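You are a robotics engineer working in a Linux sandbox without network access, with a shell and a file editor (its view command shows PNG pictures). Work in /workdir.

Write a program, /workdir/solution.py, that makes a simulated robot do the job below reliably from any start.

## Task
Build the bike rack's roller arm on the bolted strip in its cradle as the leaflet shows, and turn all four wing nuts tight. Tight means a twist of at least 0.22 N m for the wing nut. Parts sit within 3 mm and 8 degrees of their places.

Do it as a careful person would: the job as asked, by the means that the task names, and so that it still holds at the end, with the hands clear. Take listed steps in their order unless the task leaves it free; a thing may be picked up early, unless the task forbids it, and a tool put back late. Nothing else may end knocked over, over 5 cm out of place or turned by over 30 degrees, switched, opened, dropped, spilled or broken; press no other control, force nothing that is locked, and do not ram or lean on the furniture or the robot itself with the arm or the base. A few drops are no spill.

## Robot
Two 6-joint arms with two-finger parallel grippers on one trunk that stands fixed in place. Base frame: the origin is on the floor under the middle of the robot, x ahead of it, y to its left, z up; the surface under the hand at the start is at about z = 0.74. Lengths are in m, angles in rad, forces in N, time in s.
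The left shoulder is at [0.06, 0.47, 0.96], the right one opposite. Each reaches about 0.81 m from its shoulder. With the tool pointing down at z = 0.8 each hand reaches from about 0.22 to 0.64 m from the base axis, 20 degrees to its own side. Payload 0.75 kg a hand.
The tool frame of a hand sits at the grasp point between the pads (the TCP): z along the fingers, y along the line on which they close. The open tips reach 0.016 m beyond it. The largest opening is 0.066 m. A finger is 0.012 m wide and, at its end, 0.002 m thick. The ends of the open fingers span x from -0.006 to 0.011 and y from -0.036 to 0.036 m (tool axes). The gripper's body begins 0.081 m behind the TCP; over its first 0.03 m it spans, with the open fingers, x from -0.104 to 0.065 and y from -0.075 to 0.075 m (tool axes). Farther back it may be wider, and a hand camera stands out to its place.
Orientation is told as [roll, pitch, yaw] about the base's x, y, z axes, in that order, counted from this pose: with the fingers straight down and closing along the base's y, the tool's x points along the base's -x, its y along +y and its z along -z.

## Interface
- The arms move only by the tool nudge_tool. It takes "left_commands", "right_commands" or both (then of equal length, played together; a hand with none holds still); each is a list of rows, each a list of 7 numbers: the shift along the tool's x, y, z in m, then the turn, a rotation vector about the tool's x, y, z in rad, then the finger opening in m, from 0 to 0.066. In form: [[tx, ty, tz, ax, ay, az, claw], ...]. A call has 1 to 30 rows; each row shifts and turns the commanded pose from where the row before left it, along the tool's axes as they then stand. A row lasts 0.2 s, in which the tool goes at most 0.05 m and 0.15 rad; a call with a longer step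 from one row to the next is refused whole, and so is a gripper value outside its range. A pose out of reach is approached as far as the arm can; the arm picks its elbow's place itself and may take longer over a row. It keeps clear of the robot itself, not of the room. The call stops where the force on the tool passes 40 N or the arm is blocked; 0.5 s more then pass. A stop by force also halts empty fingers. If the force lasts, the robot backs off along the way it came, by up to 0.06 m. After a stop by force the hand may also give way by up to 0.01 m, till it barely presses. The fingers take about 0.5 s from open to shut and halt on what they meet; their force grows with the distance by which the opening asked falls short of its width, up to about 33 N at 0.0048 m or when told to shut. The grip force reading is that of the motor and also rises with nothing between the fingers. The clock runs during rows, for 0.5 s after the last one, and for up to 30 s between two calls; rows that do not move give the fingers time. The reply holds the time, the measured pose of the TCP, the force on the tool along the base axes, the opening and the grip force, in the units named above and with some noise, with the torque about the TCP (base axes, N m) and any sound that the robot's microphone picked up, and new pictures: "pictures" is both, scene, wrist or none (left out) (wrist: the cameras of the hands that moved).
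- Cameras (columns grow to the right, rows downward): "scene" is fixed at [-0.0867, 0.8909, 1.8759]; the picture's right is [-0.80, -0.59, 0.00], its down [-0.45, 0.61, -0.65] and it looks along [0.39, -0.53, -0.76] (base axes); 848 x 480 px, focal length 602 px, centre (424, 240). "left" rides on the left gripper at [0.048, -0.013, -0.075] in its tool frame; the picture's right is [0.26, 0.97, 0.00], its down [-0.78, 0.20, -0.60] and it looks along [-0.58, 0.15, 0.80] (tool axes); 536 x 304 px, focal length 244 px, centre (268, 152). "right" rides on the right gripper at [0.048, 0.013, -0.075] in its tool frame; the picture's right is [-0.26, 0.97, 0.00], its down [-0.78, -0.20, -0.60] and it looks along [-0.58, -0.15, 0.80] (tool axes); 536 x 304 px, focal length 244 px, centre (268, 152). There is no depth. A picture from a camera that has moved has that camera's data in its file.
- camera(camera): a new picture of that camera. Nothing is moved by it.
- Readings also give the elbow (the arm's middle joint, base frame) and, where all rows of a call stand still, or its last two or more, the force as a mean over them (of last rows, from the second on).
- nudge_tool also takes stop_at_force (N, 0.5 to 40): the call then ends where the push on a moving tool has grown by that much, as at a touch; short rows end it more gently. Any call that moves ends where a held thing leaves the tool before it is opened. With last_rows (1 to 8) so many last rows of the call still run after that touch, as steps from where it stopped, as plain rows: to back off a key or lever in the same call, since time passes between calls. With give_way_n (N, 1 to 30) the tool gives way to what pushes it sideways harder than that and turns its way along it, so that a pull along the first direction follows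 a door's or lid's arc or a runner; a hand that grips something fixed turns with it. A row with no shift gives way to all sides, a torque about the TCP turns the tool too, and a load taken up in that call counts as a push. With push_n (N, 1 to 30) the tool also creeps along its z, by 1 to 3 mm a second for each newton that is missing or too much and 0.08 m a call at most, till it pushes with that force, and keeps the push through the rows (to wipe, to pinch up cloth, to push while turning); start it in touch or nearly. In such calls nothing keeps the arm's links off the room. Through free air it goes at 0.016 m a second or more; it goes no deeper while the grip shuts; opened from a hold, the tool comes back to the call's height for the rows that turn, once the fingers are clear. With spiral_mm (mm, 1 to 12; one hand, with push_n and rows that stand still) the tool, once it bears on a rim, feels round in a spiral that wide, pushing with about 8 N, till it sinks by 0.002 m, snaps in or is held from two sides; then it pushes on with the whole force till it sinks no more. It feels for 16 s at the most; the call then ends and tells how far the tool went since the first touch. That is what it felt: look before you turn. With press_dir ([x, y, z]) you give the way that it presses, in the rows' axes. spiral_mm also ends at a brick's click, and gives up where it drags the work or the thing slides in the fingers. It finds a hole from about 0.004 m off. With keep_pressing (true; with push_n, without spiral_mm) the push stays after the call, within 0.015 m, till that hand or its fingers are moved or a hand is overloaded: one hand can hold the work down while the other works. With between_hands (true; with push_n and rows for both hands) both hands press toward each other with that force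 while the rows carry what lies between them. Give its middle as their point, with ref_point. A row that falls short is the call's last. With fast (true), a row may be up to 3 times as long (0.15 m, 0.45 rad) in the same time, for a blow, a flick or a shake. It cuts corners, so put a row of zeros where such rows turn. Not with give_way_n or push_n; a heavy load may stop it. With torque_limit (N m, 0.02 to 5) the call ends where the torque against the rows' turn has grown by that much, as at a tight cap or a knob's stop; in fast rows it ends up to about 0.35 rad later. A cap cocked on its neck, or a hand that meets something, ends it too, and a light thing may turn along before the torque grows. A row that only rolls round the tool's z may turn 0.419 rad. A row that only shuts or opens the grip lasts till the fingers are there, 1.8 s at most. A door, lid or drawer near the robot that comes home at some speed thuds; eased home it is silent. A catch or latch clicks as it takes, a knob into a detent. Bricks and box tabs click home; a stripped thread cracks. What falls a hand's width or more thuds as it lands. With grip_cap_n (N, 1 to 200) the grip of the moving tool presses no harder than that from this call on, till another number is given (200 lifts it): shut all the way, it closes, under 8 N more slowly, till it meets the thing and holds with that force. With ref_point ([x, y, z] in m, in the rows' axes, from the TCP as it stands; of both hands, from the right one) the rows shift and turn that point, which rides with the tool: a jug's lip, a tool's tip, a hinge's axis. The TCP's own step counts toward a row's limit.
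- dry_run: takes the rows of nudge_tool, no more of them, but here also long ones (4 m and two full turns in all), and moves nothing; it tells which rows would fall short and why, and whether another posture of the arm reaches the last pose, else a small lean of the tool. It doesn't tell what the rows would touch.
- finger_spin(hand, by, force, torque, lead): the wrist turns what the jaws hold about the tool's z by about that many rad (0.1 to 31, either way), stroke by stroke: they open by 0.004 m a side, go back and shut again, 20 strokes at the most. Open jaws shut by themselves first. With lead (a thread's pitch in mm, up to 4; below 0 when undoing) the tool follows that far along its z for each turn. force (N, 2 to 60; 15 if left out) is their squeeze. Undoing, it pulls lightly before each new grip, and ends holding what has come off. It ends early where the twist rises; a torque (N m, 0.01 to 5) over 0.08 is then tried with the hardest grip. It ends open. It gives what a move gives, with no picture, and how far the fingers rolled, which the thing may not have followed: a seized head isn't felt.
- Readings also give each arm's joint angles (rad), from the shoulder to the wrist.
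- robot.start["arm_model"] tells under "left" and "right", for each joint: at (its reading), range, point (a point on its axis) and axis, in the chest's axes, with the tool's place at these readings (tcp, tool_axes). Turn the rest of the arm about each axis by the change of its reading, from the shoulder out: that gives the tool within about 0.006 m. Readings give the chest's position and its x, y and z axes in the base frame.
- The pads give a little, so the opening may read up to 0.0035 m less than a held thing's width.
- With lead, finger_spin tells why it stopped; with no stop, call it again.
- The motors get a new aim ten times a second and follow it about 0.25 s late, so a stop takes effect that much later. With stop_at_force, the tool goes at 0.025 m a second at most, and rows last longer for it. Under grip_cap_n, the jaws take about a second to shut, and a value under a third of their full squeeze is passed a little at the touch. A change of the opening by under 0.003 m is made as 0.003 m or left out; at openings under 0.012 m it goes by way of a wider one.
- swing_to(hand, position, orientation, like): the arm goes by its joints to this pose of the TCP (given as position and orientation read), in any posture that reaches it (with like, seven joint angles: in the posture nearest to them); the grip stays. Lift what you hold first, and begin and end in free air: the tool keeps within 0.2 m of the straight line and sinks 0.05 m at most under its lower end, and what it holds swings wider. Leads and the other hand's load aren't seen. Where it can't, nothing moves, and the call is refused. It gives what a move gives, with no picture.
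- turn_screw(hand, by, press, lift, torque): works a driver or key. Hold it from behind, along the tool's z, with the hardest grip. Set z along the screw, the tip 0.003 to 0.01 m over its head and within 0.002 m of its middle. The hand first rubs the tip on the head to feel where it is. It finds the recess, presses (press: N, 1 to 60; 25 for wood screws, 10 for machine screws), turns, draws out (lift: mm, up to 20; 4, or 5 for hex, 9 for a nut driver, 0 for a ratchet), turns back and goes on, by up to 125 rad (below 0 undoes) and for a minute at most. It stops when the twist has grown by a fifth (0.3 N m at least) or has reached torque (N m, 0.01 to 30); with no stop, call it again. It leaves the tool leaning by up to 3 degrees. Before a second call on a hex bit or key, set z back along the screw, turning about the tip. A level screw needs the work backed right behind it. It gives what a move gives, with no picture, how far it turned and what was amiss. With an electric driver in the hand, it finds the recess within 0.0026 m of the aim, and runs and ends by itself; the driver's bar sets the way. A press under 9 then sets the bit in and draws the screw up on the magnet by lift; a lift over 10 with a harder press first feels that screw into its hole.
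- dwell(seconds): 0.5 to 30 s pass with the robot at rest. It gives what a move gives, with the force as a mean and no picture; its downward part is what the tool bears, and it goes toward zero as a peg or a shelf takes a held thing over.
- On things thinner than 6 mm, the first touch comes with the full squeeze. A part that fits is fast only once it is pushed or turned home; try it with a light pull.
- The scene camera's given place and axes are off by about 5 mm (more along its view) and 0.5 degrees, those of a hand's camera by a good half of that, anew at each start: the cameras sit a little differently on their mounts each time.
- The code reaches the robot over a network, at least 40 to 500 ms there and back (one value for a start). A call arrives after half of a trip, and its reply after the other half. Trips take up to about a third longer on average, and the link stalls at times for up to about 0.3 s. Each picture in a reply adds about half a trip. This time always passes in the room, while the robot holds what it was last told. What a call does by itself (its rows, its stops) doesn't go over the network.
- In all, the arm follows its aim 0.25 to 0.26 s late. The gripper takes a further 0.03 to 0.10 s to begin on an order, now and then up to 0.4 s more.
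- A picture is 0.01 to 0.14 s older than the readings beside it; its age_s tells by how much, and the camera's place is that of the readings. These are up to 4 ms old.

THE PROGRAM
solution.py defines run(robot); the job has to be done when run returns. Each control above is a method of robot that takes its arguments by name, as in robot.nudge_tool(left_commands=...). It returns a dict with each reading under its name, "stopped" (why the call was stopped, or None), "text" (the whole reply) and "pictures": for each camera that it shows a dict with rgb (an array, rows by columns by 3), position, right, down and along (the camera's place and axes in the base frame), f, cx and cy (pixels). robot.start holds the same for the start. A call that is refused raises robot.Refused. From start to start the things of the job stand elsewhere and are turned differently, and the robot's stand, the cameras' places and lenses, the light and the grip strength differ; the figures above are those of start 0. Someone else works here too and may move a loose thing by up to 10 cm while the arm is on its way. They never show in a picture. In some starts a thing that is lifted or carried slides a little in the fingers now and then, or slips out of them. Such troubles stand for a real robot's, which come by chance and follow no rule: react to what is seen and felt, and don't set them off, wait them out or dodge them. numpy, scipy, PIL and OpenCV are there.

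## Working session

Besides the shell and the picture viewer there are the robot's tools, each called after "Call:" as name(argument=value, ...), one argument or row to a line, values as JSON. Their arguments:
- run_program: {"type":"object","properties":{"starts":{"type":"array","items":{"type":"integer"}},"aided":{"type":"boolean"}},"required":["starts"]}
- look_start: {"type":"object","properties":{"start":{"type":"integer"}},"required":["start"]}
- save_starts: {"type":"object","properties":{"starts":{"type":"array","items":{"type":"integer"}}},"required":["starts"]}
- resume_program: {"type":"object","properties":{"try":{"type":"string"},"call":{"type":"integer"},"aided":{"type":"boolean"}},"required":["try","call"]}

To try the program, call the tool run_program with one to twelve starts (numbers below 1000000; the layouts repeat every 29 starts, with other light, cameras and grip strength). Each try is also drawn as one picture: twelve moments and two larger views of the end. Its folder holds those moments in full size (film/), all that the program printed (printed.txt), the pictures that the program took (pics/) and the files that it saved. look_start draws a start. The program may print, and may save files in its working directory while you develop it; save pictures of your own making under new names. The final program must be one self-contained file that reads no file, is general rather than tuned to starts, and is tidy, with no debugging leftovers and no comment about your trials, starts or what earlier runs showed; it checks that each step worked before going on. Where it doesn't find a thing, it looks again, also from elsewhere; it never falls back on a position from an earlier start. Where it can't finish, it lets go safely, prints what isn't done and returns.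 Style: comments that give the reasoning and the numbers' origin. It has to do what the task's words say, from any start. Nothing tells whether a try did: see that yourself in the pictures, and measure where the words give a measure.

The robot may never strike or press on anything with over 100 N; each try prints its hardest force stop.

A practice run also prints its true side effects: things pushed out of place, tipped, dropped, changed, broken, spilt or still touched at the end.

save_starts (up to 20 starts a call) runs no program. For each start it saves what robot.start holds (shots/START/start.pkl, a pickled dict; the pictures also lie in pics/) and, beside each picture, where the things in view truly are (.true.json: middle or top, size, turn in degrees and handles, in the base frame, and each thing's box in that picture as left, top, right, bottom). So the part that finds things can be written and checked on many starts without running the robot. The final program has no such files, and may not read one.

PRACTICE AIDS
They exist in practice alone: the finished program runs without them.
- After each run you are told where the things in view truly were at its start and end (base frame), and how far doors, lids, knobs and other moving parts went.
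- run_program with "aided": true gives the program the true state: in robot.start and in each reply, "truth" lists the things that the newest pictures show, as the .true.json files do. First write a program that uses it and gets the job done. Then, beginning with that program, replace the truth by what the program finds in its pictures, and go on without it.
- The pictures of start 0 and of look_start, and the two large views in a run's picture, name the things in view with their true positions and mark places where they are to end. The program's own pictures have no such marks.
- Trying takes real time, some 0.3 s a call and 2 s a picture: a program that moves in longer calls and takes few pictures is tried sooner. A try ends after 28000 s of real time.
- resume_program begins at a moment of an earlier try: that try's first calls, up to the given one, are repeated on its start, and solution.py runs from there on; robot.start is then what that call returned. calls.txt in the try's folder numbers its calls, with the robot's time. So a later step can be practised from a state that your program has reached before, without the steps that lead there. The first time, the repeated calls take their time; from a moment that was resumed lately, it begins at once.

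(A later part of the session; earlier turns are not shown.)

```bash
cd /workdir && cat src/04_view.py src/06_fit.py src/07_parts.py src/08_world.py
```

```text
# ---------------------------------------------------------------- pictures

def finger_hulls(width):
    """Two convex bodies for each finger (blade and knuckle) in the tool's axes, as the hand camera shows them."""
    blade = [[0.008, 0.0, 0.016], [-0.0016, 0.0, 0.016], [0.008, 0.0028, 0.016], [-0.0016, 0.0028, 0.016],
             [0.019, 0.006, -0.04], [0.019, 0.028, -0.04], [0.019, 0.009, -0.07], [0.019, 0.028, -0.07],
             [-0.033, 0.009, -0.07], [-0.033, 0.03, -0.07]]
    ring = np.arange(12) * np.pi / 6
    knuckle = [[0.0145 + 0.0122 * np.cos(a), y, -0.05 + 0.0122 * np.sin(a)] for a in ring for y in (0.007, 0.033)]
    knuckle += [[0.018, 0.007, -0.08], [0.018, 0.033, -0.08]]
    return [(np.array(body) + [0, width / 2, 0]) * [1, side, 1] for side in (1, -1) for body in (blade, knuckle)]


def fingertip_lines(width):
    """Points on the three straight edges that outline each fingertip in the hand camera (tool axes, measured
    in pictures), with the outward normals and the edges' directions."""
    near, far = np.array([0.008, width / 2, 0.0157]), np.array([-0.0016, width / 2, 0.0157])
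    lines = [(near, far - near, (0.2, 0.8), [0, -0.5, 1]),
             (far, [-0.36, 0.1, -1], (0.002, 0.02), [-1, -1, 0]),
             (near + [0, 0.0028, 0], [0.2, 0.446, -1], (0.002, 0.015), [1, 1, 0])]
    rows = np.array([[start + share * np.array(way), normal, unit(way)]
                     for start, way, span, normal in lines for share in np.linspace(*span, 8)])
    return np.moveaxis(np.vstack([rows, rows * [1, -1, 1]]), 1, 0)


def sample(image, uv, outside=0.0):
    """An image's values between its pixels."""
    uv = np.asarray(uv, np.float32)
    flat = uv.reshape(-1, 2)
    rows = -(-len(flat) // 1024)
    grid = np.full((max(rows, 1) * 1024, 2), -9, np.float32)
    grid[:len(flat)] = np.clip(flat, -9, 9999)
    got = cv2.remap(image, grid.reshape(-1, 1024, 2), None, cv2.INTER_LINEAR,
                    borderMode=cv2.BORDER_CONSTANT, borderValue=(outside,) * 4)
    return got.reshape((-1,) + image.shape[2:])[:len(flat)].reshape(uv.shape[:-1] + image.shape[2:])


def blur(image, sigma):
    return cv2.GaussianBlur(image.astype(np.float32), (0, 0), sigma)


def ramp(x, low, high):
    return np.clip((x - low) / (high - low), 0, 1)


def grown(mask, pixels):
    size = 2 * pixels + 1
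    return cv2.dilate(mask.astype(np.uint8), cv2.getStructuringElement(cv2.MORPH_ELLIPSE, (size, size))) > 0


class View:
    """A hand camera's picture with the arm's readings beside it."""

    def __init__(self, arm, picture):
        self.arm, self.width = arm, arm.width
        self.q = arm.inverse(camera_pose(picture) @ arm.mount.inv())
        self.rgb = np.asarray(picture["rgb"])[..., :3]
        self.f = picture["f"]
        self.centre = np.array([picture["cx"], picture["cy"]]) - 0.5
        self.play = np.zeros(6)         # this picture's own small turn and shift of the tool (joint play)
        self.update()
        self.free = self.fingerless()
        self.smooth = blur(self.rgb, 0.7)
        self.blue, self.green, self.light = self.tints()

    def update(self):
        self.tool = self.arm.true_pose(self.q).turned(self.play[:3]).shifted(self.play[3:])
        self.camera = self.tool @ self.arm.true_mount()

    def project(self, points, camera=None):
        local = (camera or self.camera).into(points)
        return self.centre + self.f * local[..., :2] / np.maximum(local[..., 2:], 1e-4)

    def rays(self, uv):
        uv = np.asarray(uv, float)
        return np.concatenate([(uv - self.centre) / self.f, np.ones(uv.shape[:-1] + (1,))], -1) @ self.camera.R.T

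    def at_height(self, uv, z):
        ray = self.rays(uv)
        return self.camera.p + ray * (z - self.camera.p[2]) / np.minimum(ray[..., 2:], -1e-3)

    def outline(self, points):
        """The mask of a convex body."""
        mask = np.zeros(self.rgb.shape[:2], np.uint8)
        points = np.asarray(points)
        points = points[self.camera.into(points)[:, 2] > 0.004]
        if len(points) > 2:
            hull = cv2.convexHull(np.round(np.clip(self.project(points), -9e3, 9e3) * 8).astype(np.int32))
            cv2.fillConvexPoly(mask, hull, 1, cv2.LINE_8, 3)
        return mask > 0

    def covers(self, body):
        return np.any([self.outline(body.pose.out(solid.corners)) for solid in body.shape.solids], 0)

    def fingerless(self):
        """1 where no finger can be in the way; the margin covers the camera's play on its mount."""
        fingers = np.any([self.outline(self.tool.out(hull)) for hull in finger_hulls(self.width)], 0)
        dark = blur(self.rgb[..., 1], 1.0) < 0.45 * np.median(self.rgb[..., 1][~fingers])
        return (~grown(grown(fingers, 2) | (grown(fingers, 12) & dark), 2)).astype(np.float32)

    def tints(self):
        """Log colour ratios against the table's wood, which takes out exposure and colour cast."""
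        log = np.log(blur(self.rgb, 0.8) + 3)
        blue, green, light = log[..., 2] - log[..., 0], log[..., 1] - log[..., 0], log[..., 1]
        wood = (self.free > 0) & (blue > -1.3) & (blue < -0.45) & (green > -0.5) & (light > 3.5)
        if wood.sum() < 200:
            wood = self.free > 0
        wood &= blue < np.percentile(blue[wood], 25) + 0.15
        blue, green, light = (x - np.median(x[wood]) for x in (blue, green, light))
        # Along the table's own grain and shading, green rises by 0.42 of blue.
        return blue, green - 0.42 * blue, light

    def slate(self):
        return ramp(self.blue, 0.45, 0.75) * ramp(-self.light, -0.35, -0.15)

    def pale(self):
        return ramp(self.light, 0.22, 0.4) * ramp(self.blue, 0.14, 0.27) * ramp(-self.blue, -0.72, -0.6)


def look(arm):
    """A picture with the arm at rest."""
    arm.send(arm.still(1), pictures="wrist")
    return View(arm, arm.reply["pictures"][arm.side])


# ---------------------------------------------------------------- fitting a shape to edges in pictures

def slide(size, ways=np.eye(3)[:2]):
    """Ways in which a pose is unsure: each row a turn vector and a shift of one standard deviation."""
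    return np.c_[np.zeros((len(ways), 3)), size * np.array(ways)]


def twist(size, ways=(UP,)):
    return np.c_[size * np.array(ways), np.zeros((len(ways), 3))]


def moved(pose, change):
    return pose.turned(change[:3]).shifted(change[3:])


class Trace:
    """The edges that some pictures show across a body's contour, up to `reach` pixels to either side."""

    STEP = 0.5

    def __init__(self, body, views, reach, others=(), most=160):
        shape, pose = body.shape, body.pose
        self.offsets = np.arange(-reach, reach + 0.01, self.STEP)
        slopes, profiles, holes = [np.zeros((0, 6))], [np.zeros((0, len(self.offsets), 2))], [np.zeros(0, bool)]
        for view in views:
            eye = view.camera.p
            shown = shape.contour(pose.into(eye))
            points = pose.out(shape.points[shown])
            keep = sample(view.free, view.project(points)) > 0.99
            for other in others:
                keep[keep] = ~other.hides(eye, points[keep] + 0.002 * unit(eye - points[keep]))
            shown = shown[keep]
            shown = shown[np.linspace(0, len(shown) - 1, min(most, len(shown))).astype(int)]
            points = pose.out(shape.points[shown])
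            uv, local = view.project(points), view.camera.into(points)
            tangent = unit(view.project(points + 1e-4 * shape.along[shown] @ pose.R.T) - uv)
            across = tangent[:, ::-1] * [1, -1]
            line = uv[:, None] + across[:, None] * np.arange(-reach - 1, reach + 1.01, self.STEP)[:, None]
            colour = sum(sample(view.smooth, line + k * tangent[:, None]) for k in (-1.2, 0, 1.2)) / 3
            change, mean = colour[:, 4:] - colour[:, :-4], (colour[:, 4:] + colour[:, :-4]) / 2 + 10
            # Shading changes only the brightness, so a change of hue counts for more.
            hue = change - dot(change, unit(mean))[..., None] * unit(mean)
            size = np.sqrt(dot(change, change) + 8 * dot(hue, hue)) * (sample(view.free, line)[:, 2:-2] > 0.5)
            profiles.append(np.dstack([size, size / norm(mean)]))
            slope = (np.c_[across, -dot(across, local[:, :2]) / local[:, 2]] * view.f / local[:, 2:]) @ view.camera.R.T
            slopes.append(np.c_[np.cross(points - pose.p, slope), slope])
            holes.append(shape.hole[shown])
        self.slope, self.hole, g = np.vstack(slopes), np.concatenate(holes), np.vstack(profiles)
        a, b, c, contrast = g[:, :-2, 0], g[:, 1:-1, 0], g[:, 2:, 0], g[:, 1:-1, 1]
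        strength = np.where((b > a) & (b >= c), ramp(contrast, 0.025, 0.1) * (0.6 + 0.4 * ramp(contrast, 0.1, 0.5)), 0)
        place = self.offsets[1:-1] + self.STEP / 2 * np.clip((a - c) / (a - 2 * b + c - 1e-9), -1, 1)
        best = np.argsort(-strength, 1)[:, :2 + int(reach / 2)]
        self.place, self.strength = np.take_along_axis(place, best, 1), np.take_along_axis(strength, best, 1)

    def match(self, offsets, sigma):
        return self.strength * np.exp(-0.5 * ((self.place - offsets[..., None]) / sigma) ** 2)

    def scores(self, changes, sigma):
        """For many changes of pose: by how much the contour meets edges more than it would by chance."""
        table = self.match(self.offsets[:, None], sigma).max(-1).T
        table = np.pad(table - table.mean(1, keepdims=True), ((0, 0), (1, 1)))
        cell = np.clip(np.round((changes @ self.slope.T - self.offsets[0]) / self.STEP) + 1, 0, table.shape[1] - 1)
        return table[np.arange(len(table)), cell.astype(int)].sum(-1)


class Fit:
    """A body's pose fitted to pictures. `unsure` holds the ways in which the first guess may be off
    (see slide and twist); `share` tells how much of the contour in view lies on edges."""

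    def __init__(self, body, views, unsure, others=(), tries=1500, stages=3):
        unsure = np.vstack(unsure)
        self.shape, amounts = body.shape, np.zeros(len(unsure))
        self.pose, self.share, self.count, self.doubt = body.pose, 0.0, 0, unsure.T @ unsure
        distance = min(norm(view.camera.p - body.pose.p) for view in views)
        size = norm(unsure[:, 3:]).max() + min(body.shape.radius, 0.04) * norm(unsure[:, :3]).max()
        reach = int(np.clip(2.2 * size * views[0].f / distance, 4, 22))
        for stage in range(stages):
            trace = Trace(Body(self.shape, self.pose), views, reach, others)
            self.count = len(trace.slope)
            if self.count < 8:
                return
            slope, step, sigma = trace.slope @ unsure.T, np.zeros(len(unsure)), max(1.0, reach / 8)
            if stage == 0:
                guesses = np.random.default_rng(0).normal(size=(tries, len(unsure))) * 1.2
                guesses[0] = 0
                score = trace.scores(guesses @ unsure, 1.3 * sigma) - 0.005 * self.count * dot(guesses, guesses)
                steps = guesses[np.argsort(-score)[:4]]
            else:
                steps = step[None]
            # Mean shift: each point is drawn to the edges near it. Neighbouring points err alike,
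            # so against the first guess each counts as good to 1.5 pixels only.
            for width in (1.3 * sigma, sigma, sigma, 0.8 * sigma, 0.8 * sigma):
                match = trace.match(steps @ slope.T, width)
                weight = match.max(-1) / 1.5 ** 2
                target = (match ** 2 * trace.place).sum(-1) / ((match ** 2).sum(-1) + 1e-30)
                matrix = np.einsum("hn,ni,nj->hij", weight, slope, slope) + np.eye(len(unsure))
                steps = np.linalg.solve(matrix, ((weight * target) @ slope - amounts)[..., None])[..., 0]
            met = trace.match(steps @ slope.T, max(0.9, 0.6 * sigma)).max(-1)
            best = (met.mean(-1) - 0.005 * dot(steps + amounts, steps + amounts)).argmax()
            amounts += steps[best]
            self.pose, self.share = moved(self.pose, steps[best] @ unsure), met[best].mean()
            self.doubt = unsure.T @ np.linalg.inv(matrix[best]) @ unsure
            reach = max(4, reach // 2)
        self.off = norm(amounts)


# ---------------------------------------------------------------- the parts

class Kind:
    """A kind of part, with its hole along z and its origin in the middle. `width` is what the fingers span.
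    The sizes are those measured in close pictures; `bevel` is what its rounded edges take off the visible length."""

    def __init__(self, name, width, length, sides=24, bevel=0.0006, shape=None):
        self.name, self.width, self.length, self.sides = name, width, length, sides
        end = length / 2 - bevel
        self.shape = shape or Shape([prism(width / 2, -end, end, sides)],
                                    [((0, 0, way * length / 2), 0.0043, way) for way in (1, -1)], 0.003)
        self.skin = np.vstack([solid.skin(0.008) for solid in self.shape.solids])


WING = np.array([(7.0, -8.8), (10.7, -8.7), (19.5, 1.7), (19.0, 8.2), (15.7, 10.2), (11.3, 8.0), (6.7, -1.0)]) / 1000
NUT = Kind("wing nut", 0.039, 0.022, sides=2, shape=Shape(
    [prism(0.0078, -0.011, -0.0016)] + [Solid([[x, way * y, z] for y, z in WING for x in (-0.0015, 0.0015)]) for way in (1, -1)],
    [((0, 0, -0.011), 0.0042, -1), ((0, 0, -0.0016), 0.0042, 1)], 0.0015))
WASHER = Kind("washer", 0.024, 0.005)
ROLLER = Kind("roller", 0.035, 0.06)
PULLEY = Kind("pulley", 0.05, 0.014)
SHORT = Kind("short spacer", 0.0353, 0.028, sides=8, bevel=0.0003)
LONG = Kind("long spacer", 0.0353, 0.071, sides=8, bevel=0.0003)

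BOLT_TIP = BOLT_TOP + 0.003             # a part first touches the bolt's rounded end here
STRIP_SEEN = np.outer(STRIP / 2 + [0.0004, 0.0004, 0], (-1, 1))      # the bright wood seems a little larger than it is


def strip_shape(origin, within=np.inf):
    """The top strip, with its origin this far along it."""
    return Shape([box(STRIP_SEEN[0], STRIP_SEEN[1] - origin, STRIP_SEEN[2])],
                 [((0, y - origin, way * STRIP[2] / 2), 0.0043, way) for y in BOLT_Y for way in (1, -1)], 0.004, within)


STRIP_SHAPE = strip_shape(0)
# Each hand deals with its own end of the top strip, as a part whose origin is in the end hole.
STRIP_ENDS = {index: Kind("top strip", STRIP[0], STRIP[2], shape=strip_shape(BOLT_Y[index], 0.16)) for index in (0, 3)}


def bolt_solid(foot, y=0.0):
    """A bolt with its chamfered end; the origin is the top of its full width."""
    ring = heading(np.arange(24) * np.pi / 12)
    return Solid(np.vstack([radius * ring + (0, y, z) for radius, z in ((0.0039, foot), (0.0039, 0), (0.0031, 0.0016))]))


def bolt_site(index, strip_top):
    """One bolt with the strip that it stands out of."""
    foot = strip_top - BOLT_TOP
    strip = box(STRIP_SEEN[0], STRIP_SEEN[1] - BOLT_Y[index], (foot - STRIP[2], foot))
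    bolts = [bolt_solid(foot, y - BOLT_Y[index]) for y in BOLT_Y]
    return Shape([strip] + bolts, [((0, y - BOLT_Y[index], foot), 0.0048, 1) for y in BOLT_Y],
                 [0.005] + [0.002 if k == index else 0.005 for k in range(4)], within=0.19)


BUILT_TOP = STRIP_TOP + LONG.length + STRIP[2]          # the top strip's upper face, once it is on
BOLT_SITES = [[bolt_site(index, top) for index in range(4)] for top in (STRIP_TOP, BUILT_TOP)]
BOLT_FACE = np.vstack([radius * heading(np.arange(12) * np.pi / 6) for radius in (0.001, 0.0022)]) + 0.0016 * UP
BOLT_ENDS = [Shape([bolt_solid(top - BOLT_TOP)], spacing=0.0015, within=0.02) for top in (STRIP_TOP, BUILT_TOP)]


def fixture_shape(fixture, kinds):
    return [box(*np.c_[centre - half, centre + half]) for owner, kind, centre, half in BLOCKS if owner == fixture and kind in kinds]


BOLTED_SHAPE = Shape(fixture_shape(CRADLE, ["strip"]) + [prism(0.004, STRIP_TOP, BOLT_TIP, 12, (0, y)) for y in BOLT_Y], spacing=0.006)
CRADLE_SHAPE = Shape(fixture_shape(CRADLE, ["plate", "stop"]), spacing=0.006)
REST_SHAPE = Shape(fixture_shape(SPARE, ["stop"]), spacing=0.006)
BOARD_SHAPE = Shape(fixture_shape(LEFT_BOARD, ["plate"]) + [prism(0.003, BOARD_TOP, z, 12, (x, y)) for x, y, z in PEGS],
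                    spacing=[0.006] + [0.002] * len(PEGS))
# The leaflet is an A3 sheet on a tent-shaped stand; its origin is under the middle of its lower edge.
LEAFLET_SHAPE = Shape([Solid([[x, y, z] for x, z in ((0, TABLE), (0.135, 1.0), (0.2, TABLE)) for y in (-0.21, 0.21)])], spacing=0.008)
# The plate that carries the arms, and the arms' turrets.
STAND_SHAPE = Shape([box((-0.3, 0.195), (-0.62, 0.62), (0.7, 0.84))] + [prism(0.09, 0.84, 1.0, 12, (0.06, y)) for y in (-0.47, 0.47)], spacing=1)
HAND_BULK = Shape([box((-0.11, 0.07), (-0.08, 0.08), (-0.24, 0.02))], spacing=1)

# What goes on which bolt, step by step as the leaflet shows.
STACKING = [[(WASHER, 0), (WASHER, 3), (SHORT, 2)],
            [(ROLLER, 0), (ROLLER, 3), (PULLEY, 2)],
            [(WASHER, 0), (WASHER, 3), (SHORT, 2)],
            [(LONG, 1)]]


class Part(Body):
    def __init__(self, kind, pose):
        super().__init__(kind.shape, pose)
        self.kind = kind
        self.score, self.views = 1.0, []        # how well it was recognised, and in which views
        self.failures = 0                       # a cost for what has gone wrong with it
        self.turns = 0.0                        # of a nut on a bolt: how far it has been turned
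        self.stops = 0                          # how often it has been put down on its way


# ---------------------------------------------------------------- the world and moves through it

def hand_skin():
    """Points all over one finger (shut, on the +y side) and over the rest of the left hand, in the tool's axes."""
    blade, knuckle = (Solid(hull) for hull in finger_hulls(0)[:2])
    fine, coarse = blade.skin(0.0035), blade.skin(0.008)
    finger = np.vstack([fine[fine[:, 2] > -0.008], coarse[coarse[:, 2] <= -0.008], knuckle.skin(0.011)])
    rail = box((-0.026, 0.026), (-0.075, 0.075), (-0.1, -0.079))
    bracket = box((-0.106, -0.028), (-0.024, 0.024), (-0.135, -0.095))
    camera = box((0.026, 0.065), (-0.025, -0.001), (-0.095, -0.068))
    body = np.vstack([solid.skin(0.011) for solid in (rail, bracket, camera)] + [prism(0.042, -0.23, -0.11, 12).skin(0.025)])
    return finger, body


FINGER_SKIN, PALM_SKIN = hand_skin()
SAFE_HEIGHT = 0.915         # above this, nothing but the leaflet is in the way


def hand_points(arm, opening, held=None):
    """The hand's points, and the margin for each: none at the fingertips, 7 mm where the model is rough."""
    finger = FINGER_SKIN + [0, opening / 2, 0]
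    points = np.vstack([finger, finger * [1, -1, 1], PALM_SKIN * [1, arm.sign, 1]])
    margin = np.interp(points[:, 2], [-0.08, -0.04, 0.005], [0.007, 0.004, 0.0])
    if held is None:
        return points, margin
    return np.vstack([points, held.pose.out(held.kind.skin)]), np.r_[margin, np.zeros(len(held.kind.skin))]


@functools.cache
def fingers_shape(width):
    return Shape([Solid(hull) for hull in finger_hulls(width)], spacing=1)


def backed(pose, distance):
    """A tool pose drawn back along its fingers."""
    return pose.shifted(-np.asarray(distance)[..., None] * pose.z)


def parking(arm):
    """Out of the other arm's way, near its own shoulder."""
    return Pose((0.25, 0.45 * arm.sign, 1.05), TOOL_DOWN)


class World:
    """What is known to stand where."""

    def __init__(self, arms, bench):
        self.arms, self.bench = arms, bench
        self.bolted = Body(BOLTED_SHAPE, bench.frame(CRADLE))
        self.cradle = Body(CRADLE_SHAPE, bench.frame(CRADLE))
        self.rest = Body(REST_SHAPE, bench.frame(SPARE))
        self.top_strip = Body(STRIP_SHAPE, bench.frame(SPARE).shifted([0, 0, 0.7685]))
        self.boards = [Body(BOARD_SHAPE, bench.frame(board)) for board in (LEFT_BOARD, RIGHT_BOARD)]
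        self.others = [Body(STAND_SHAPE, Pose())]
        self.loose = []
        self.stacks = [[] for _ in BOLT_Y]
        self.strip_on = False

    def bodies(self, but=()):
        found = [self.bolted, self.cradle, self.rest, self.top_strip] + self.boards + self.others + self.loose + sum(self.stacks, [])
        return [body for body in found if body not in but]

    def bolt(self, index):
        """The pose of a bolt's top."""
        return self.bolted.pose @ Pose((0, BOLT_Y[index], BOLT_TOP))

    def move_cradle(self, shift, yaw, pivot):
        """Notes that the cradle has moved, with all that it carries."""
        for body in [self.bolted, self.cradle] + sum(self.stacks, []) + [self.top_strip] * self.strip_on:
            body.pose = body.pose.turned(yaw * UP, pivot).shifted(shift * [1, 1, 0])

    def note_bolt(self, index, point):
        """Follows the loose cradle where a bolt is seen farther off than the arms' errors explain.
        A push on an end bolt swings it about its other end."""
        known = self.bolt(index).p
        if norm((point - known)[:2]) > 0.004:
            self.move_cradle(point - known, (known - point)[0] / (2 * BOLT_Y[index]) if index in STRIP_ENDS else 0, known)

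    def seat(self, index, kind):
        """The height at which the next part's underside comes to rest. A nut first rests on the thread's start, 7 mm under the tip."""
        return BOLT_TIP - 0.007 if kind is NUT else STRIP_TOP + sum(part.kind.length for part in self.stacks[index])

    def floor(self, points):
        """The height of the table or board under points."""
        on_board = np.any([(np.abs(board.pose.into(points)[..., :2]) < (0.14, 0.0625)).all(-1) for board in self.boards], 0)
        return np.where(on_board, BOARD_TOP, TABLE)

    def on_floor(self, tools, opening):
        """Tool poses raised until no fingertip is in the table or a board, and by how much."""
        tips = tools.out([[x, way * (opening / 2 + y), 0.016] for x in (-0.0016, 0.008) for y in (0, 0.0028) for way in (1, -1)])
        rise = np.maximum((self.floor(tips) - tips[..., 2]).max(-1), 0)
        return tools.shifted(rise[..., None] * UP), rise

    def free_spots(self, room):
        """Points of the table in front of the cradle with this much room round them."""
        points = self.cradle.pose.out([[x, y, TABLE] for x in (-0.11, -0.16) for y in np.arange(-0.3, 0.31, 0.05)])
        return points[np.min([body.gap(points + 0.005 * UP, 0.1) for body in self.bodies()], 0) > room]

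    def clearance(self, arm, poses, opening, held=None, but=(), also=(), cap=0.03):
        """For each tool pose, the least distance between the hand (with what it holds) and anything else."""
        points, margin = hand_points(arm, opening, held)
        flat = poses.out(points).reshape(-1, 3)
        gap = np.minimum(flat[:, 2] - TABLE, cap)
        for body in self.bodies(but) + list(also):
            gap = np.minimum(gap, body.gap(flat, cap))
        return (gap.reshape(-1, len(points)) - margin).min(1)

    def is_clear(self, arm, path):
        """Whether a path of motor angles keeps 15 mm from everything, or at least draws away from tight ends."""
        fine = np.vstack([np.linspace(a, b, 3, endpoint=False) for a, b in zip(path[:-1], path[1:])] + [path[-1:]])
        poses = arm.true_pose(fine)
        gaps = self.clearance(arm, poses, arm.width, arm.held, also=[Body(HAND_BULK, other.pose) for other in self.arms if other is not arm])
        gone = np.r_[0, np.cumsum(norm(np.diff(poses.p, axis=0)))]
        wanted = np.minimum(np.minimum(gaps[0] + 0.2 * gone, gaps[-1] + 0.2 * (gone[-1] - gone)), 0.015)
        return (gaps > wanted - 0.002).all()

    def raised(self, arm, pose):
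        """The motor angles along the straight way up from a pose, until the hand is over the bolts."""
        rise = max(SAFE_HEIGHT - pose.out(hand_points(arm, arm.width, arm.held)[0])[:, 2].min(), 0)
        heights = np.linspace(0, rise, int(rise / 0.025) + 2)
        return np.clip(arm.motors_for(pose.shifted(heights[:, None] * UP)), JOINT_LOW - 0.12, JOINT_HIGH + 0.05)

    def go(self, arm, goal):
        """Takes the tool to a pose: directly if that way is clear, else up, across and down."""
        direct = arm.joint_path(arm.q, arm.motors_for(goal))
        legs = [direct]
        if not self.is_clear(arm, np.vstack([arm.q, direct])):
            up, down = self.raised(arm, arm.pose), self.raised(arm, goal)[::-1]
            for pull in np.arange(0, 0.91, 0.15):
                # Leaning the shoulder back lifts the hand; the bend fades out toward both ends.
                across = arm.joint_path(up[-1], down[0])
                across = np.linspace(up[-1], down[0], len(across) + 1 + int(20 * pull))
                across[:, 1] = np.maximum(across[:, 1] - pull * np.sin(np.linspace(0, np.pi, len(across))) ** 0.7, JOINT_LOW[1])
                if self.is_clear(arm, across):
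                    break
            else:
                raise Trouble("no clear way for the arm")
            legs = [leg[1:] for leg in (up, across, down) if np.abs(leg[-1] - leg[0]).max() > 1e-4]
        for leg in legs:
            arm.follow(leg)

    def park(self, arm):
        if norm(arm.pose.p - parking(arm).p) > 0.04:
            self.go(arm, parking(arm))
```

```bash
cd /workdir && cat src/09_plan.py
```

```text
# ---------------------------------------------------------------- choosing grasps

PAD_X = 0.003           # the middle of the fingertips, along the tool's x
NO_WAY = np.inf         # the cost of what can't be done
PUT_DOWN = 1.2          # the cost of putting a part down on the way; a grasp without any drawback costs 0
RESCUE = 4.5            # the cost of pinching a nut by one wing, which takes two more moves
WING_WIDTH = 0.01


def opening_for(width):
    return min(width + 0.012, OPEN)


def lean_of(poses):
    return angle_between(poses.z, -UP)


def pad_margin(points):
    """How far inside a fingertip's outline points of the tool's axes lie."""
    x, back = points[..., 0], 0.0157 - points[..., 2]
    return np.min([back, 0.008 + 0.2 * back - x, x + 0.0016 + 0.36 * back], 0)


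def wing_cost(grasps):
    """The more of both wing tips the pads cover, the firmer a nut sits in them."""
    tips = [[x, way * 0.0193, z] for way in (1, -1) for x in (-0.001, 0.001) for z in np.linspace(0.002, 0.008, 5)]
    covered = ramp(pad_margin(grasps.inv().out(tips)), -0.0005, 0.002).reshape(-1, 2, 10).mean(2).min(1)
    return np.where(covered > 0.3, 2 * (1 - covered) ** 2 + 0.5 * np.abs(grasps.R[:, 0, 1]), NO_WAY)


def reach_cost(arm, poses, rise):
    """What it costs an arm to work at these poses and to rise from them: nothing while its joints are well inside their limits."""
    low, high = (arm.inverse(poses.shifted(height * UP)) - arm.error[:6] for height in (0, rise))
    room = np.minimum(joint_room(low), joint_room(high) + 0.08)
    smooth = np.abs(high - low)[..., 3] < 0.9
    return np.where((room > 0.02) & smooth, 4 * np.maximum(0.22 - room, 0), NO_WAY)


def table_cost(arm, tools):
    """The same for poses near the table, where upright fingers that close level are best."""
    cost = reach_cost(arm, tools, 0.1) + 0.8 * lean_of(tools) ** 2 + 2 * tools.R[..., 2, 1] ** 2
    return np.where(arm.room(backed(tools, 0.045)) > 0, cost, NO_WAY)


def resting(kind, foot, turned):
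    """The pose of a part with these axes that touches a level surface, its middle over a point of it."""
    return Pose(foot - (kind.shape.corners @ turned[2]).min() * UP, turned)


def any_stop(world, arm, kind, grasp):
    """A pose on the free table for a part in this grasp, with the fingers about upright. None if there is none."""
    turned = TOOL_DOWN @ grasp.R.T
    if kind is NUT:         # on its foot, if a lean of the hand gets it there
        leaning = about(1, np.linspace(-0.7, 0.7, 9)) @ turned
        turned = leaning[leaning[:, 2, 2].argmax()] if leaning[:, 2, 2].max() > 0.85 else turned
    else:                   # on its end or on its side, whichever is nearer
        z = turned[:, 2]
        turned = axes(z * ([0, 0, 1] if abs(z[2]) > 0.6 else [1, 1, 0]), turned[:, 1])
    stops = [resting(kind, foot, about(2, yaw) @ turned) for foot in world.free_spots(0.05) for yaw in np.arange(8) * np.pi / 4]
    # A lying nut is taken from its wings' side, so these should point sideways, to the nearer shoulder.
    cost = np.array([table_cost(arm, stop @ grasp) + abs(norm(stop.p - arm.shoulder) - 0.47)
                     - (kind is NUT) * stop.z[1] * np.sign(stop.p[1]) for stop in stops])
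    clear = (stops[k] for k in np.argsort(cost) if cost[k] < NO_WAY
             and world.clearance(arm, (stops[k] @ grasp).shifted(0.01 * UP)[None], opening_for(kind.width))[0] > 0.004)
    return next(clear, None)


class Grasps:
    """All ways to hold a kind of part, as tool poses in the part's axes. The fingers always close across the
    hole's axis, so that the hole stays free; a nut is held by its wing tips. A `style` is a lean of the fingers
    against that axis with a place of the pads on the part. Turns of the part multiply each style."""

    def __init__(self, kind):
        end = kind.length / 2
        # A hold: the height on the part, the place on the pads (the tool's x and z) that meets it there, and a cost.
        if kind is NUT:
            holds = [(0.005, PAD_X + x, z, 0.0) for x in (-0.0025, 0, 0.0025) for z in (0.0125, 0.0095, 0.0065)]
        elif end < 0.01:
            holds = [(0.0, PAD_X, 0.0135, 0.3), (0.0, PAD_X, 0.0105, 0.0)]
        else:
            upper = max(end - 0.014, 0.003)
            holds = [(upper, PAD_X, 0.002, 0.0), (upper, PAD_X, 0.008, 0.15), (upper, PAD_X, 0.012, 0.7), (end - 0.008, PAD_X, 0.008, 0.35)]
        lean, height, x, z, cost = np.array([(a, *hold) for a in np.radians(np.arange(-120, 121, 7.5)) for hold in holds]).T
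        tool = about(1, -lean) @ TOOL_DOWN
        self.styles = Pose(height[:, None] * UP - apply(tool, np.c_[x, 0 * x, z]), tool)
        if kind is NUT:     # lying on one wing, a nut is askew by 18 degrees; friction holds it so
            turns = about(2, np.add.outer([0, np.pi], [-0.3, -0.15, 0, 0.15, 0.3]).ravel())
        else:
            turns = about(2, np.linspace(0, 2 * np.pi, 8 if kind.sides == 8 else 36, endpoint=False))
            turns = np.vstack([turns, about(0, np.pi) @ turns])
        self.style, which = (index.ravel() for index in np.indices((len(lean), len(turns))))
        self.turn = turns[which]
        self.poses = Pose(np.zeros(3), self.turn) @ self.styles[self.style]
        self.cost = cost[self.style]


GRASPS = {kind: Grasps(kind) for kind in (WASHER, ROLLER, PULLEY, SHORT, LONG, NUT)}


class Move:
    """A part with the arm that takes it, the grasp (the tool's pose in the part's axes), the width that the fingers
    close on, and the pose at which it is put down (None: on the bolt)."""

    def __init__(self, cost, part=None, arm=None, grasp=None, width=None, stop=None):
        self.cost, self.part, self.arm, self.grasp, self.width, self.stop = cost, part, arm, grasp, width, stop


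class Planner:
    """Weighs the ways to get a part of one kind from where it lies onto a bolt."""

    def __init__(self, world, kind, index):
        self.world, self.kind, self.index, self.grasps = world, kind, index, GRASPS[kind]
        self.style_cost = functools.cache(lambda arm, style: self.setting(arm, self.grasps.styles[style], 4)[0])
        self.least_cost = functools.cache(lambda arm: self.hovers(arm, self.grasps.styles[:, None])[1].min(1))

    def options(self, arm, pose):
        """The grasps that an arm can reach on a part lying at this pose: their numbers, the tool's poses, and a first cost."""
        index = np.flatnonzero(self.grasps.poses.z @ pose.R[2] < -0.5)
        tools, short = self.world.on_floor(pose @ self.grasps.poses[index], opening_for(self.kind.width))
        cost = table_cost(arm, tools) + self.grasps.cost[index] + (wing_cost(pose.inv() @ tools) if self.kind is NUT else 300 * short)
        good = (cost < NO_WAY) & (short < (0.004 if self.kind is NUT else 0.001))
        return index[good], tools[good], cost[good]

    @staticmethod
    def doubt(part, count):
        """Random costs for so many grasps on a part that has been missed before, so that the same one isn't tried for ever."""
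        return np.random.default_rng(int(10 * part.failures)).uniform(0, min(int(part.failures), 2), count)

    def hovers(self, arm, grasp):
        """The tool poses that hold the part over the bolt, all round it, with a first cost for each."""
        bolt = self.world.bolt(self.index).p
        tools = Pose((*bolt[:2], BOLT_TIP + self.kind.length / 2), about(2, np.arange(48) * np.pi / 24)) @ grasp
        # The camera has to look down at the strip to tell where the bolt is. A nut needs the best of views, as it sits on the tip only.
        sight = (tools.R @ arm.mount.z)[..., 2]
        cost = reach_cost(arm, tools.shifted(-0.008 * UP), 0.045) + 0.35 * lean_of(tools) ** 2 + 4 * np.maximum(sight + 0.35, 0)
        return tools, np.where((self.kind is NUT) & (lean_of(tools) > 0.7), NO_WAY, cost)

    def setting(self, arm, grasp, tries=8):
        """The best way to set the part, held by this grasp, on the bolt: its cost, the tool's axes, and the height
        to which the part's underside can be lowered."""
        world, kind = self.world, self.kind
        seat = world.seat(self.index, kind)
        tools, cost = self.hovers(arm, grasp)
        drops = np.linspace(0, BOLT_TIP - seat, int((BOLT_TIP - seat) / 0.007) + 2)
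        best = (NO_WAY, None, None)
        for k in np.argsort(cost)[:2 * tries:2]:
            if cost[k] >= best[0]:
                break
            down = tools[k].shifted(-drops[:, None] * UP)
            gap = np.minimum(world.clearance(arm, down, opening_for(kind.width)), world.clearance(arm, down, kind.width))
            free = np.logical_and.accumulate((gap > 0.003) & (arm.room(down) > 0)).sum()
            if free and drops[free - 1] >= min(0.018, drops[-1]):
                fall = drops[-1] - drops[free - 1]
                total = cost[k] + 15 * max(fall - 0.02, 0)
                if total < best[0]:
                    best = (total, tools.R[k], seat + fall)
        return best

    def crowding(self, arm, part, tools, width):
        """The cost of what stands near the hand at these poses on a part, and on its way to them."""
        world, wide = self.world, opening_for(width)
        cost = np.where(world.clearance(arm, tools, wide, but=[part]) > -0.0005, 0.0, NO_WAY)
        # The fingertips may touch the table. With the hand 4 mm higher, what is left near it stands beside it.
        lifted = tools.shifted(0.004 * UP)
        gap = np.full(len(cost), 0.01)
        for poses, opening, but in ((lifted, wide, []), (lifted, width, [part]), (backed(lifted, 0.015), wide, []),
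                                    (backed(lifted, 0.04), wide, []), (lifted.shifted(0.02 * UP), wide, [part])):
            live = np.flatnonzero((cost < NO_WAY) & (gap > 0.0012))
            if len(live):
                gap[live] = np.minimum(gap[live], world.clearance(arm, poses[live], opening, but=but))
        return np.where(gap > 0.0012, cost + 250 * np.maximum(0.004 - gap, 0), NO_WAY)

    def direct(self, arm, part, limit):
        """The cheapest grasp on a part that also sets it on the bolt. The dear checks are made in order of promise."""
        index, tools, cost = self.options(arm, part.pose)
        style, cost = self.grasps.style[index], cost + self.doubt(part, len(cost))
        bound = cost + self.least_cost(arm)[style]
        order, best = np.argsort(bound), Move(limit)
        for first in range(0, min(len(order), 800), 20):
            batch = order[first:first + 20]
            batch = batch[bound[batch] < best.cost]
            if len(batch) == 0:
                break
            for k, crowded in zip(batch, self.crowding(arm, part, tools[batch], self.kind.width)):
                if bound[k] + crowded < best.cost and cost[k] + crowded + self.style_cost(arm, style[k]) < best.cost:
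                    best = Move(cost[k] + crowded + self.style_cost(arm, style[k]), part, arm, part.pose.inv() @ tools[k], self.kind.width)
        return best

    def onward(self, pose):
        """A first cost of taking the part from this pose to the bolt."""
        options = [(arm, *self.options(arm, pose)) for arm in self.world.arms]
        return min((cost + self.least_cost(arm)[self.grasps.style[index]]).min(initial=NO_WAY) for arm, index, _, cost in options)

    def stops(self):
        """Poses on the free table at which a part can be put down, with the cost of going on from there."""
        kind, stops = self.kind, []
        yaws = about(2, np.arange(12) * np.pi / 6)
        for foot in self.world.free_spots(kind.shape.radius * 0.6 + 0.035):
            if kind is NUT:
                # A nut's weight is so low that it falls onto its foot from a tilt of up to 45 degrees.
                onward = min(self.onward(resting(kind, foot, yaw)) for yaw in yaws[:6:2])
                stops += [(onward + extra, resting(kind, foot, yaw @ about(1, tilt)))
                          for yaw in yaws for tilt, extra in ((0, 0), (0.25, 0.05), (0.45, 0.3), (0.6, 0.9))]
            else:
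                turns = [yaws[0]] + [yaw @ about(0, np.pi / 2) for yaw in yaws[:6] if kind.length > kind.width]
                stops += [(self.onward(pose), pose) for pose in (resting(kind, foot, turned) for turned in turns)]
        return sorted(stops, key=lambda stop: stop[0])

    def detour(self, arm, part, limit):
        """The cheapest move of a part to a place on the table from which the job goes on well."""
        kind, grasps, best = self.kind, self.grasps, Move(limit)
        index, tools, cost = self.options(arm, part.pose)
        cost += self.doubt(part, len(cost))
        few = np.argsort(cost)[:500]
        if len(few) == 0:
            return best
        cost[few] += self.crowding(arm, part, tools[few], kind.width)
        # Only the style matters for putting down, so the cheapest grasp of each will do.
        pick, pick_cost = np.zeros(len(grasps.styles.p), int), np.full(len(grasps.styles.p), NO_WAY)
        for k in few[np.argsort(-cost[few])]:
            pick[grasps.style[index[k]]], pick_cost[grasps.style[index[k]]] = k, cost[k] + PUT_DOWN
        for onward, pose in self.stops:
            if onward + pick_cost.min() >= best.cost:
                break
            down, down_tools, down_cost = self.options(arm, pose)
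            # Putting down needs less care than taking, so it counts half.
            total = onward + pick_cost[grasps.style[down]] + 0.5 * down_cost
            batch = np.argsort(total)[:12]
            batch = batch[total[batch] < best.cost]
            if len(batch):
                total = total[batch] + 0.5 * self.crowding(arm, Part(kind, pose), down_tools[batch].shifted(0.002 * UP), kind.width)
                if total.min() < best.cost:
                    put = down[batch[total.argmin()]]
                    take = pick[grasps.style[put]]
                    best = Move(total.min(), part, arm, part.pose.inv() @ tools[take], kind.width,
                                pose @ Pose(R=grasps.turn[put] @ grasps.turn[index[take]].T))
        return best

    def rescue(self, arm, nut, limit):
        """A nut that lies against a peg or a board's edge can't be taken by its wing tips. It is pinched across
        one wing and laid on the free table. (Its hub is no good for that: a finger would wedge between the wings.)"""
        world, best = self.world, Move(limit)
        leans = np.radians(np.arange(-40, 41, 10))
        for way in (1, -1) if self.kind is NUT else ():
            point, along = nut.pose.out((0, way * 0.0133, 0.0012)), nut.pose.R @ (0, way * 0.56, 0.83)
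            level = axes(-UP, np.outer([1, -1], np.cross(UP, along)))
            turns = (level[:, None, None] @ about(1, leans)[:, None] @ about(0, leans[2:-2])).reshape(-1, 3, 3)
            pads = [[PAD_X + x, 0, z] for x in (-0.002, 0, 0.002) for z in (0.01, 0.013)]
            tools = Pose(np.vstack([point - apply(turns, pad) for pad in pads]), np.vstack([turns] * len(pads)))
            tools = world.on_floor(tools, opening_for(WING_WIDTH))[0]
            cost = RESCUE + table_cost(arm, tools) + 250 * np.maximum(0.004 - pad_margin(tools.inv().out([point])[:, 0]), 0)
            few = np.argsort(cost)[:120]
            cost = cost[few] + self.crowding(arm, nut, tools[few], WING_WIDTH) + self.doubt(nut, len(few))
            if cost.min() < best.cost:
                best = Move(cost.min(), nut, arm, nut.pose.inv() @ tools[few[cost.argmin()]], WING_WIDTH)
        if best.part:
            best.stop = any_stop(world, arm, NUT, best.grasp)
        return best if best.stop else Move(limit)

    def plan(self, parts):
        """Chooses one of these parts, an arm and a grasp. If no arm can bring it to the bolt well in one go,
        it also chooses a pose on the table at which the part is to be put down first."""
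        best = Move(NO_WAY)
        for way, least in ((self.direct, 0), (self.detour, PUT_DOWN), (self.rescue, RESCUE)):
            for part, arm in sorted(((part, arm) for part in parts for arm in self.world.arms),
                                    key=lambda pair: norm(pair[0].pose.p - pair[1].shoulder)):
                extra = part.failures + (1.5 * part.stops if least else 0)
                if best.cost > least + extra:
                    move = way(arm, part, best.cost - extra)
                    if move.part:
                        best, move.cost = move, move.cost + extra
        return best
```

```bash
cd /workdir && cat src/10_find.py
```

```text
# ---------------------------------------------------------------- finding things

def evidence(view, kind):
    """How much each pixel looks like this kind of part. The limits are those of the parts' tints against the
    table's in many pictures: nylon and steel are grey, plywood is striped, the roller yellower, the pulley red."""
    if kind is PULLEY:
        return ramp(-view.green, 0.1, 0.25)
    if kind is ROLLER:
        return ramp(view.green, 0.003, 0.022) * ramp(-view.blue, -0.3, -0.18)
    texture = blur(norm(np.dstack(np.gradient(np.log(blur(view.rgb, 0.5).mean(2) + 6)))), 1.5)
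    busy = ramp(texture / np.percentile(texture[view.free > 0], 30), 1.9, 4.8)
    if kind is WASHER:
        return ramp(view.light, 0.1, 0.35) * ramp(view.blue, 0.38, 0.5) * ramp(-view.blue, -0.85, -0.75)
    if kind is NUT:
        return np.maximum(busy, ramp(view.light, 0.1, 0.35)) * ramp(view.blue, 0.2, 0.4) * ramp(-view.blue, -0.85, -0.74)
    return busy * ramp(-view.blue, -0.5, -0.38) * ramp(view.green, -0.08, -0.04)


def interior(kind):
    """Points that fill a part, short of its faces."""
    points = np.random.default_rng(0).uniform(-1, 1, (6000, 3)) * np.abs(kind.shape.corners).max(0)
    return points[np.min([solid.gap(points) for solid in kind.shape.solids], 0) < -0.0008][:60]


INTERIORS = {kind: interior(kind) for kind in GRASPS}


def nut_score(fit, views):
    """How surely a fit on the top strip shows a nut: over 0.53 for a nut, under 0.47 for the bare bolt."""
    inside = fit.pose.out(INTERIORS[NUT])
    return fit.share + 0.3 * np.mean([sample(evidence(view, NUT).astype(np.float32), view.project(inside)).mean() for view in views])


def guesses(kind, foot):
    """The poses in which a part may be met over a point of a board or of the table."""
    yaws = about(2, np.arange(12) * np.pi / 6)
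    turns = [yaws[0]]
    if kind is NUT:     # upright; on a wing's edge; on the side of its hub and one wing; on both wing tips; with these down over a board's edge
        turns = [*yaws[:6]] + [yaw @ about(1, tilt) @ about(2, roll) for yaw in yaws for tilt, roll in
                               ((0.8, np.pi / 2), (np.pi / 2, -0.33), (np.pi / 2, 0.33), (2.04, 0), (2.4, 0))]
    if kind in (SHORT, PULLEY):         # leaning on a peg or on a board's edge
        turns += [yaw @ about(1, 0.35) for yaw in yaws[::2]]
    if kind in (SHORT, ROLLER, LONG):
        turns += [yaw @ about(0, np.pi / 2) for yaw in yaws[:6]]
    poses = [resting(kind, foot, turned) for turned in turns]
    return poses + [poses[0].shifted(0.008 * UP)] * (kind in (WASHER, PULLEY))          # on a peg's collar


class Search:
    """Finds loose parts in some views: first by their colours, where all views agree, then by their edges."""

    def __init__(self, world, views):
        self.world, self.views = world, views
        self.evidence = functools.cache(lambda view, kind: evidence(view, kind).astype(np.float32))
        fixed = [body for body in world.bodies() if body not in world.boards + world.loose]
        self.open = {}
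        for view in views:
            covered = np.any([view.covers(body) for body in fixed], 0)
            # The boards' own edges and pegs would pass for parts.
            plates, pegs = (np.any([view.outline(board.pose.out(solid.corners)) for board in world.boards
                                    for solid in BOARD_SHAPE.solids[which]], 0) for which in (slice(1), slice(1, None)))
            doubtful = (grown(plates, 3) & grown(~plates, 3)) | grown(pegs, 1)
            self.open[view] = view.free * ~grown(covered, 3) * np.where(doubtful, 0.1, 1).astype(np.float32)

    def agreement(self, kind, points, views):
        """The mean evidence for points; near views count most, and what few views see counts less."""
        total = weights = 0
        for view in views:
            uv = view.project(points)
            weight = sample(self.open[view], uv) * np.minimum((0.33 / norm(points - view.camera.p)) ** 3, 1.5)
            total, weights = total + weight * sample(self.evidence(view, kind), uv), weights + weight
        return total / (weights + 0.15)

    def spots(self, kind, middle, reach):
        """Places that may hold such a part, the likeliest first."""
        step = 0.004
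        cells = np.stack(np.meshgrid(*[np.arange(-r, r, step) for r in reach], 0.0, indexing="ij"), -1)[:, :, 0] + [*middle[:2], 0]
        height = 0.753 if kind is NUT else 0.757 if kind.length < 0.02 else 0.762
        score = blur(self.agreement(kind, cells + height * UP, self.views), 0.2 * kind.width / step)
        # The table begins 0.25 m in front of the cradle; what lies on the floor beyond it is of no account.
        score[self.world.cradle.pose.into(cells)[..., 0] < -0.235] = 0
        peaks = (score > 0.2) & (score >= cv2.dilate(score, np.ones((7, 7), np.uint8)))
        return cells[peaks][np.argsort(-score[peaks])] + height * UP

    def nearest(self, point, count=5):
        seen = [view for view in self.views if sample(self.open[view], view.project(point + 0.01 * CORNERS)).mean() > 0.5]
        return sorted(seen, key=lambda view: norm(view.camera.p - point))[:count]

    def judge(self, kind, fit, views):
        """From 0 to 1: edges along the contour, the right colour inside, and resting on something."""
        colour = self.agreement(kind, fit.pose.out(INTERIORS[kind]), views).mean()
        skin = fit.pose.out(kind.skin)
        under = (skin[:, 2] - self.world.floor(skin)).min()
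        return fit.share * ramp(colour, 0.15, 0.65) ** 0.5 * (1 - 0.5 * ramp(-under, 0.002, 0.008) - 0.5 * ramp(under, 0.009, 0.02))

    def part_at(self, kind, spot, others):
        """The part of this kind that best explains the views round a spot."""
        views = self.nearest(spot)
        if not views:
            return None
        foot = np.r_[spot[:2], self.world.floor(spot)]
        shifts = np.array([[x, y, 0] for x in np.linspace(-1, 1, 9) for y in np.linspace(-1, 1, 9)]) * 0.45 * kind.shape.radius
        starts = []
        for pose in guesses(kind, foot):
            fill = self.agreement(kind, pose.out(INTERIORS[kind]) + shifts[:, None], views).mean(1)
            starts.append((fill.max(), pose.shifted(shifts[fill.argmax()])))
        starts.sort(key=lambda start: -start[0])
        unsure = [slide(0.004), slide(0.002, [UP]), twist(0.16), twist(0.12, np.eye(3)[:2])]
        fits = [Fit(Part(kind, pose), views, unsure, others, 1000, 1) for _, pose in starts[:30 if kind is NUT else 7]]
        fits.sort(key=lambda fit: -self.judge(kind, fit, views))
        fits = [Fit(Part(kind, fit.pose), views, [0.6 * way for way in unsure], others, 500, 2) for fit in fits[:4]]
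        best = max(fits, key=lambda fit: self.judge(kind, fit, views))
        part = Part(kind, best.pose)
        part.score, part.views = self.judge(kind, best, views), views
        return part

    def parts(self, wanted, middle, reach, known=()):
        """Up to the wanted number of each kind. Those that are easiest to tell come first; each then hides what is behind it."""
        found = []
        for kinds in ((PULLEY,), (WASHER,), (ROLLER, LONG, SHORT), (NUT,)):
            taken, rivals = list(known) + found, []
            for kind in kinds:
                spots = [spot for spot in self.spots(kind, middle, reach) if all(part.gap(spot[None], 1)[0] > 0.003 for part in taken)]
                rivals += [self.part_at(kind, spot, taken) for spot in spots[:2 * wanted[kind] + 4 if wanted[kind] else 0]]
            for part in sorted(filter(None, rivals), key=lambda part: -part.score):
                inside = part.pose.out(INTERIORS[part.kind])
                apart = all((other.gap(inside, 1) < 0).mean() < 0.1 and norm(other.pose.p - part.pose.p) > 0.015 for other in list(known) + found)
                if part.score > 0.3 and apart and sum(other.kind is part.kind for other in found) < wanted[part.kind]:
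                    found.append(part)
        return found


def find_leaflet(world, views):
    """The leaflet's stand, from its white face against the table in front of it and beside it."""
    white = [blur(ramp(view.light, 0.1, 0.35) * ramp(view.blue, 0.3, 0.45), 2) for view in views]
    face = [[0.52 * h, y, TABLE + h] for h in (0.012, 0.05, 0.1) for y in np.linspace(-0.2, 0.2, 7)]
    ground = [[-0.012, y, TABLE] for y in np.linspace(-0.2, 0.2, 7)] + [[0.52 * h, y, TABLE + h] for h in (0.012, 0.05, 0.1) for y in (-0.225, 0.225)]

    def contrast(places):
        points = Pose(places * [1, 1, 0], about(2, places[:, 2])).out(face + ground)
        total = weights = 0
        for view, image in zip(views, white):
            uv = view.project(points)
            total, weights = total + sample(image * view.free, uv), weights + sample(view.free, uv)
        mean = total / (weights + 0.3)
        return mean[:, :len(face)].mean(1) - mean[:, len(face):].mean(1)

    place = world.bench.places[CRADLE] + [0.25, 0, 0]
    for span in ([0.15, 0.4, 0.45], [0.03, 0.05, 0.1]):
        places = place + np.stack(np.meshgrid(*[np.linspace(-s, s, 17) for s in span]), -1).reshape(-1, 3)
        score = contrast(places)
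        place = places[score.argmax()]
    if score.max() < 0.25:
        raise Trouble("the leaflet is not to be seen")
    return Body(LEAFLET_SHAPE, Pose(place * [1, 1, 0], about(2, place[2])))


def look_pose(arm, target, facing, distance, tilt, lowest=0.925):
    """A tool pose that shows a point clear of the fingers, which is 19 degrees from the middle of the picture.
    The tool leans outward as far as its reach needs; unless told otherwise, it stays above the bolts."""
    ray = arm.mount.R @ unit([0, -0.336, 1])
    outward = np.cross(unit((target - arm.shoulder) * [1, 1, 0]), UP)
    for lean in np.arange(0, 0.7, 0.05):
        tool = turn(lean * outward) @ about(2, facing) @ about(1, -tilt) @ TOOL_DOWN
        pose = Pose(target - tool @ (distance * ray + arm.mount.p), tool)
        if arm.room(pose) > 0.02 and pose.p[2] > lowest:
            return pose
    return None


def survey(arms, offset):
    """Calibrates both arms on the fixtures, and gives the world with the views that were taken of it.
    `offset` shifts all viewpoints sideways."""
    bench, views = Bench(arms), []

    def visit(arm, poses):
        taken = []
        for pose in filter(None, poses):
            arm.swing(pose.shifted([0, offset * arm.sign, 0]))
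            taken.append(look(arm))
        arm.swing(parking(arm))
        return taken

    for arm in arms:
        arm.error = np.zeros(len(ERROR_SIZE))
        arm.swing(parking(arm))
    # Nothing is known yet, so the first looks are from over the leaflet's height. Their many wrist poses tell its offsets apart.
    for arm in arms:
        own = visit(arm, [Pose((x, arm.sign * y, 1.05), about(2, arm.sign * facing) @ about(1, -tilt) @ TOOL_DOWN)
                          for x, y, facing, tilt in ((0.3, 0.22, 0, 0), (0.42, 0.22, 0, 0), (0.46, 0.42, 0, 0.2),
                                                     (0.33, 0.48, -0.9, 0), (0.45, 0.45, -1.57, 0), (0.4, 0.2, 1.2, 0))])
        bench.mounts[arm] = fit_mount(arm, own)
        bench.rough_wrist(arm, own)
        views += own
    bench.locate(views)
    bench.adjust(views, (10, 6, 3, 2))
    # Closer looks at each peg board and at each half of the cradle, placed from the cradle's middle.
    for arm in arms:
        views += visit(arm, [look_pose(arm, np.r_[bench.places[CRADLE, :2] + (x, arm.sign * y), 0.755], arm.sign * facing, 0.29, tilt)
                             for x, y, facing, tilt in ((-0.165, 0.39, 0, 0), (-0.025, 0.39, 0, 0), (0.115, 0.39, 0, 0),
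                                                        (0.05, 0.48, -1.5, 0), (-0.05, 0.27, -1.5, 0), (-0.1, 0.36, 1.0, 0.2),
                                                        (0.02, 0.22, 0, -0.15), (0.03, 0.16, -0.8, 0.1), (0.02, 0.03, -0.4, 0.2))])
    bench.adjust(views, (5, 3, 2))
    # The long edges have brought both arms into one frame. Only now can the strips' ends be trusted, one seen by each arm.
    bench.locate(views)
    bench.ends = True
    if not any(bench.adjust(views, (10, 6, 3, 2)) > 0.8 and bench.ends_fit(views) for _ in range(3)):
        raise Trouble("the pictures do not agree on where the fixtures are")
    world = World(arms, bench)
    world.others.append(find_leaflet(world, views))
    return world, views
```

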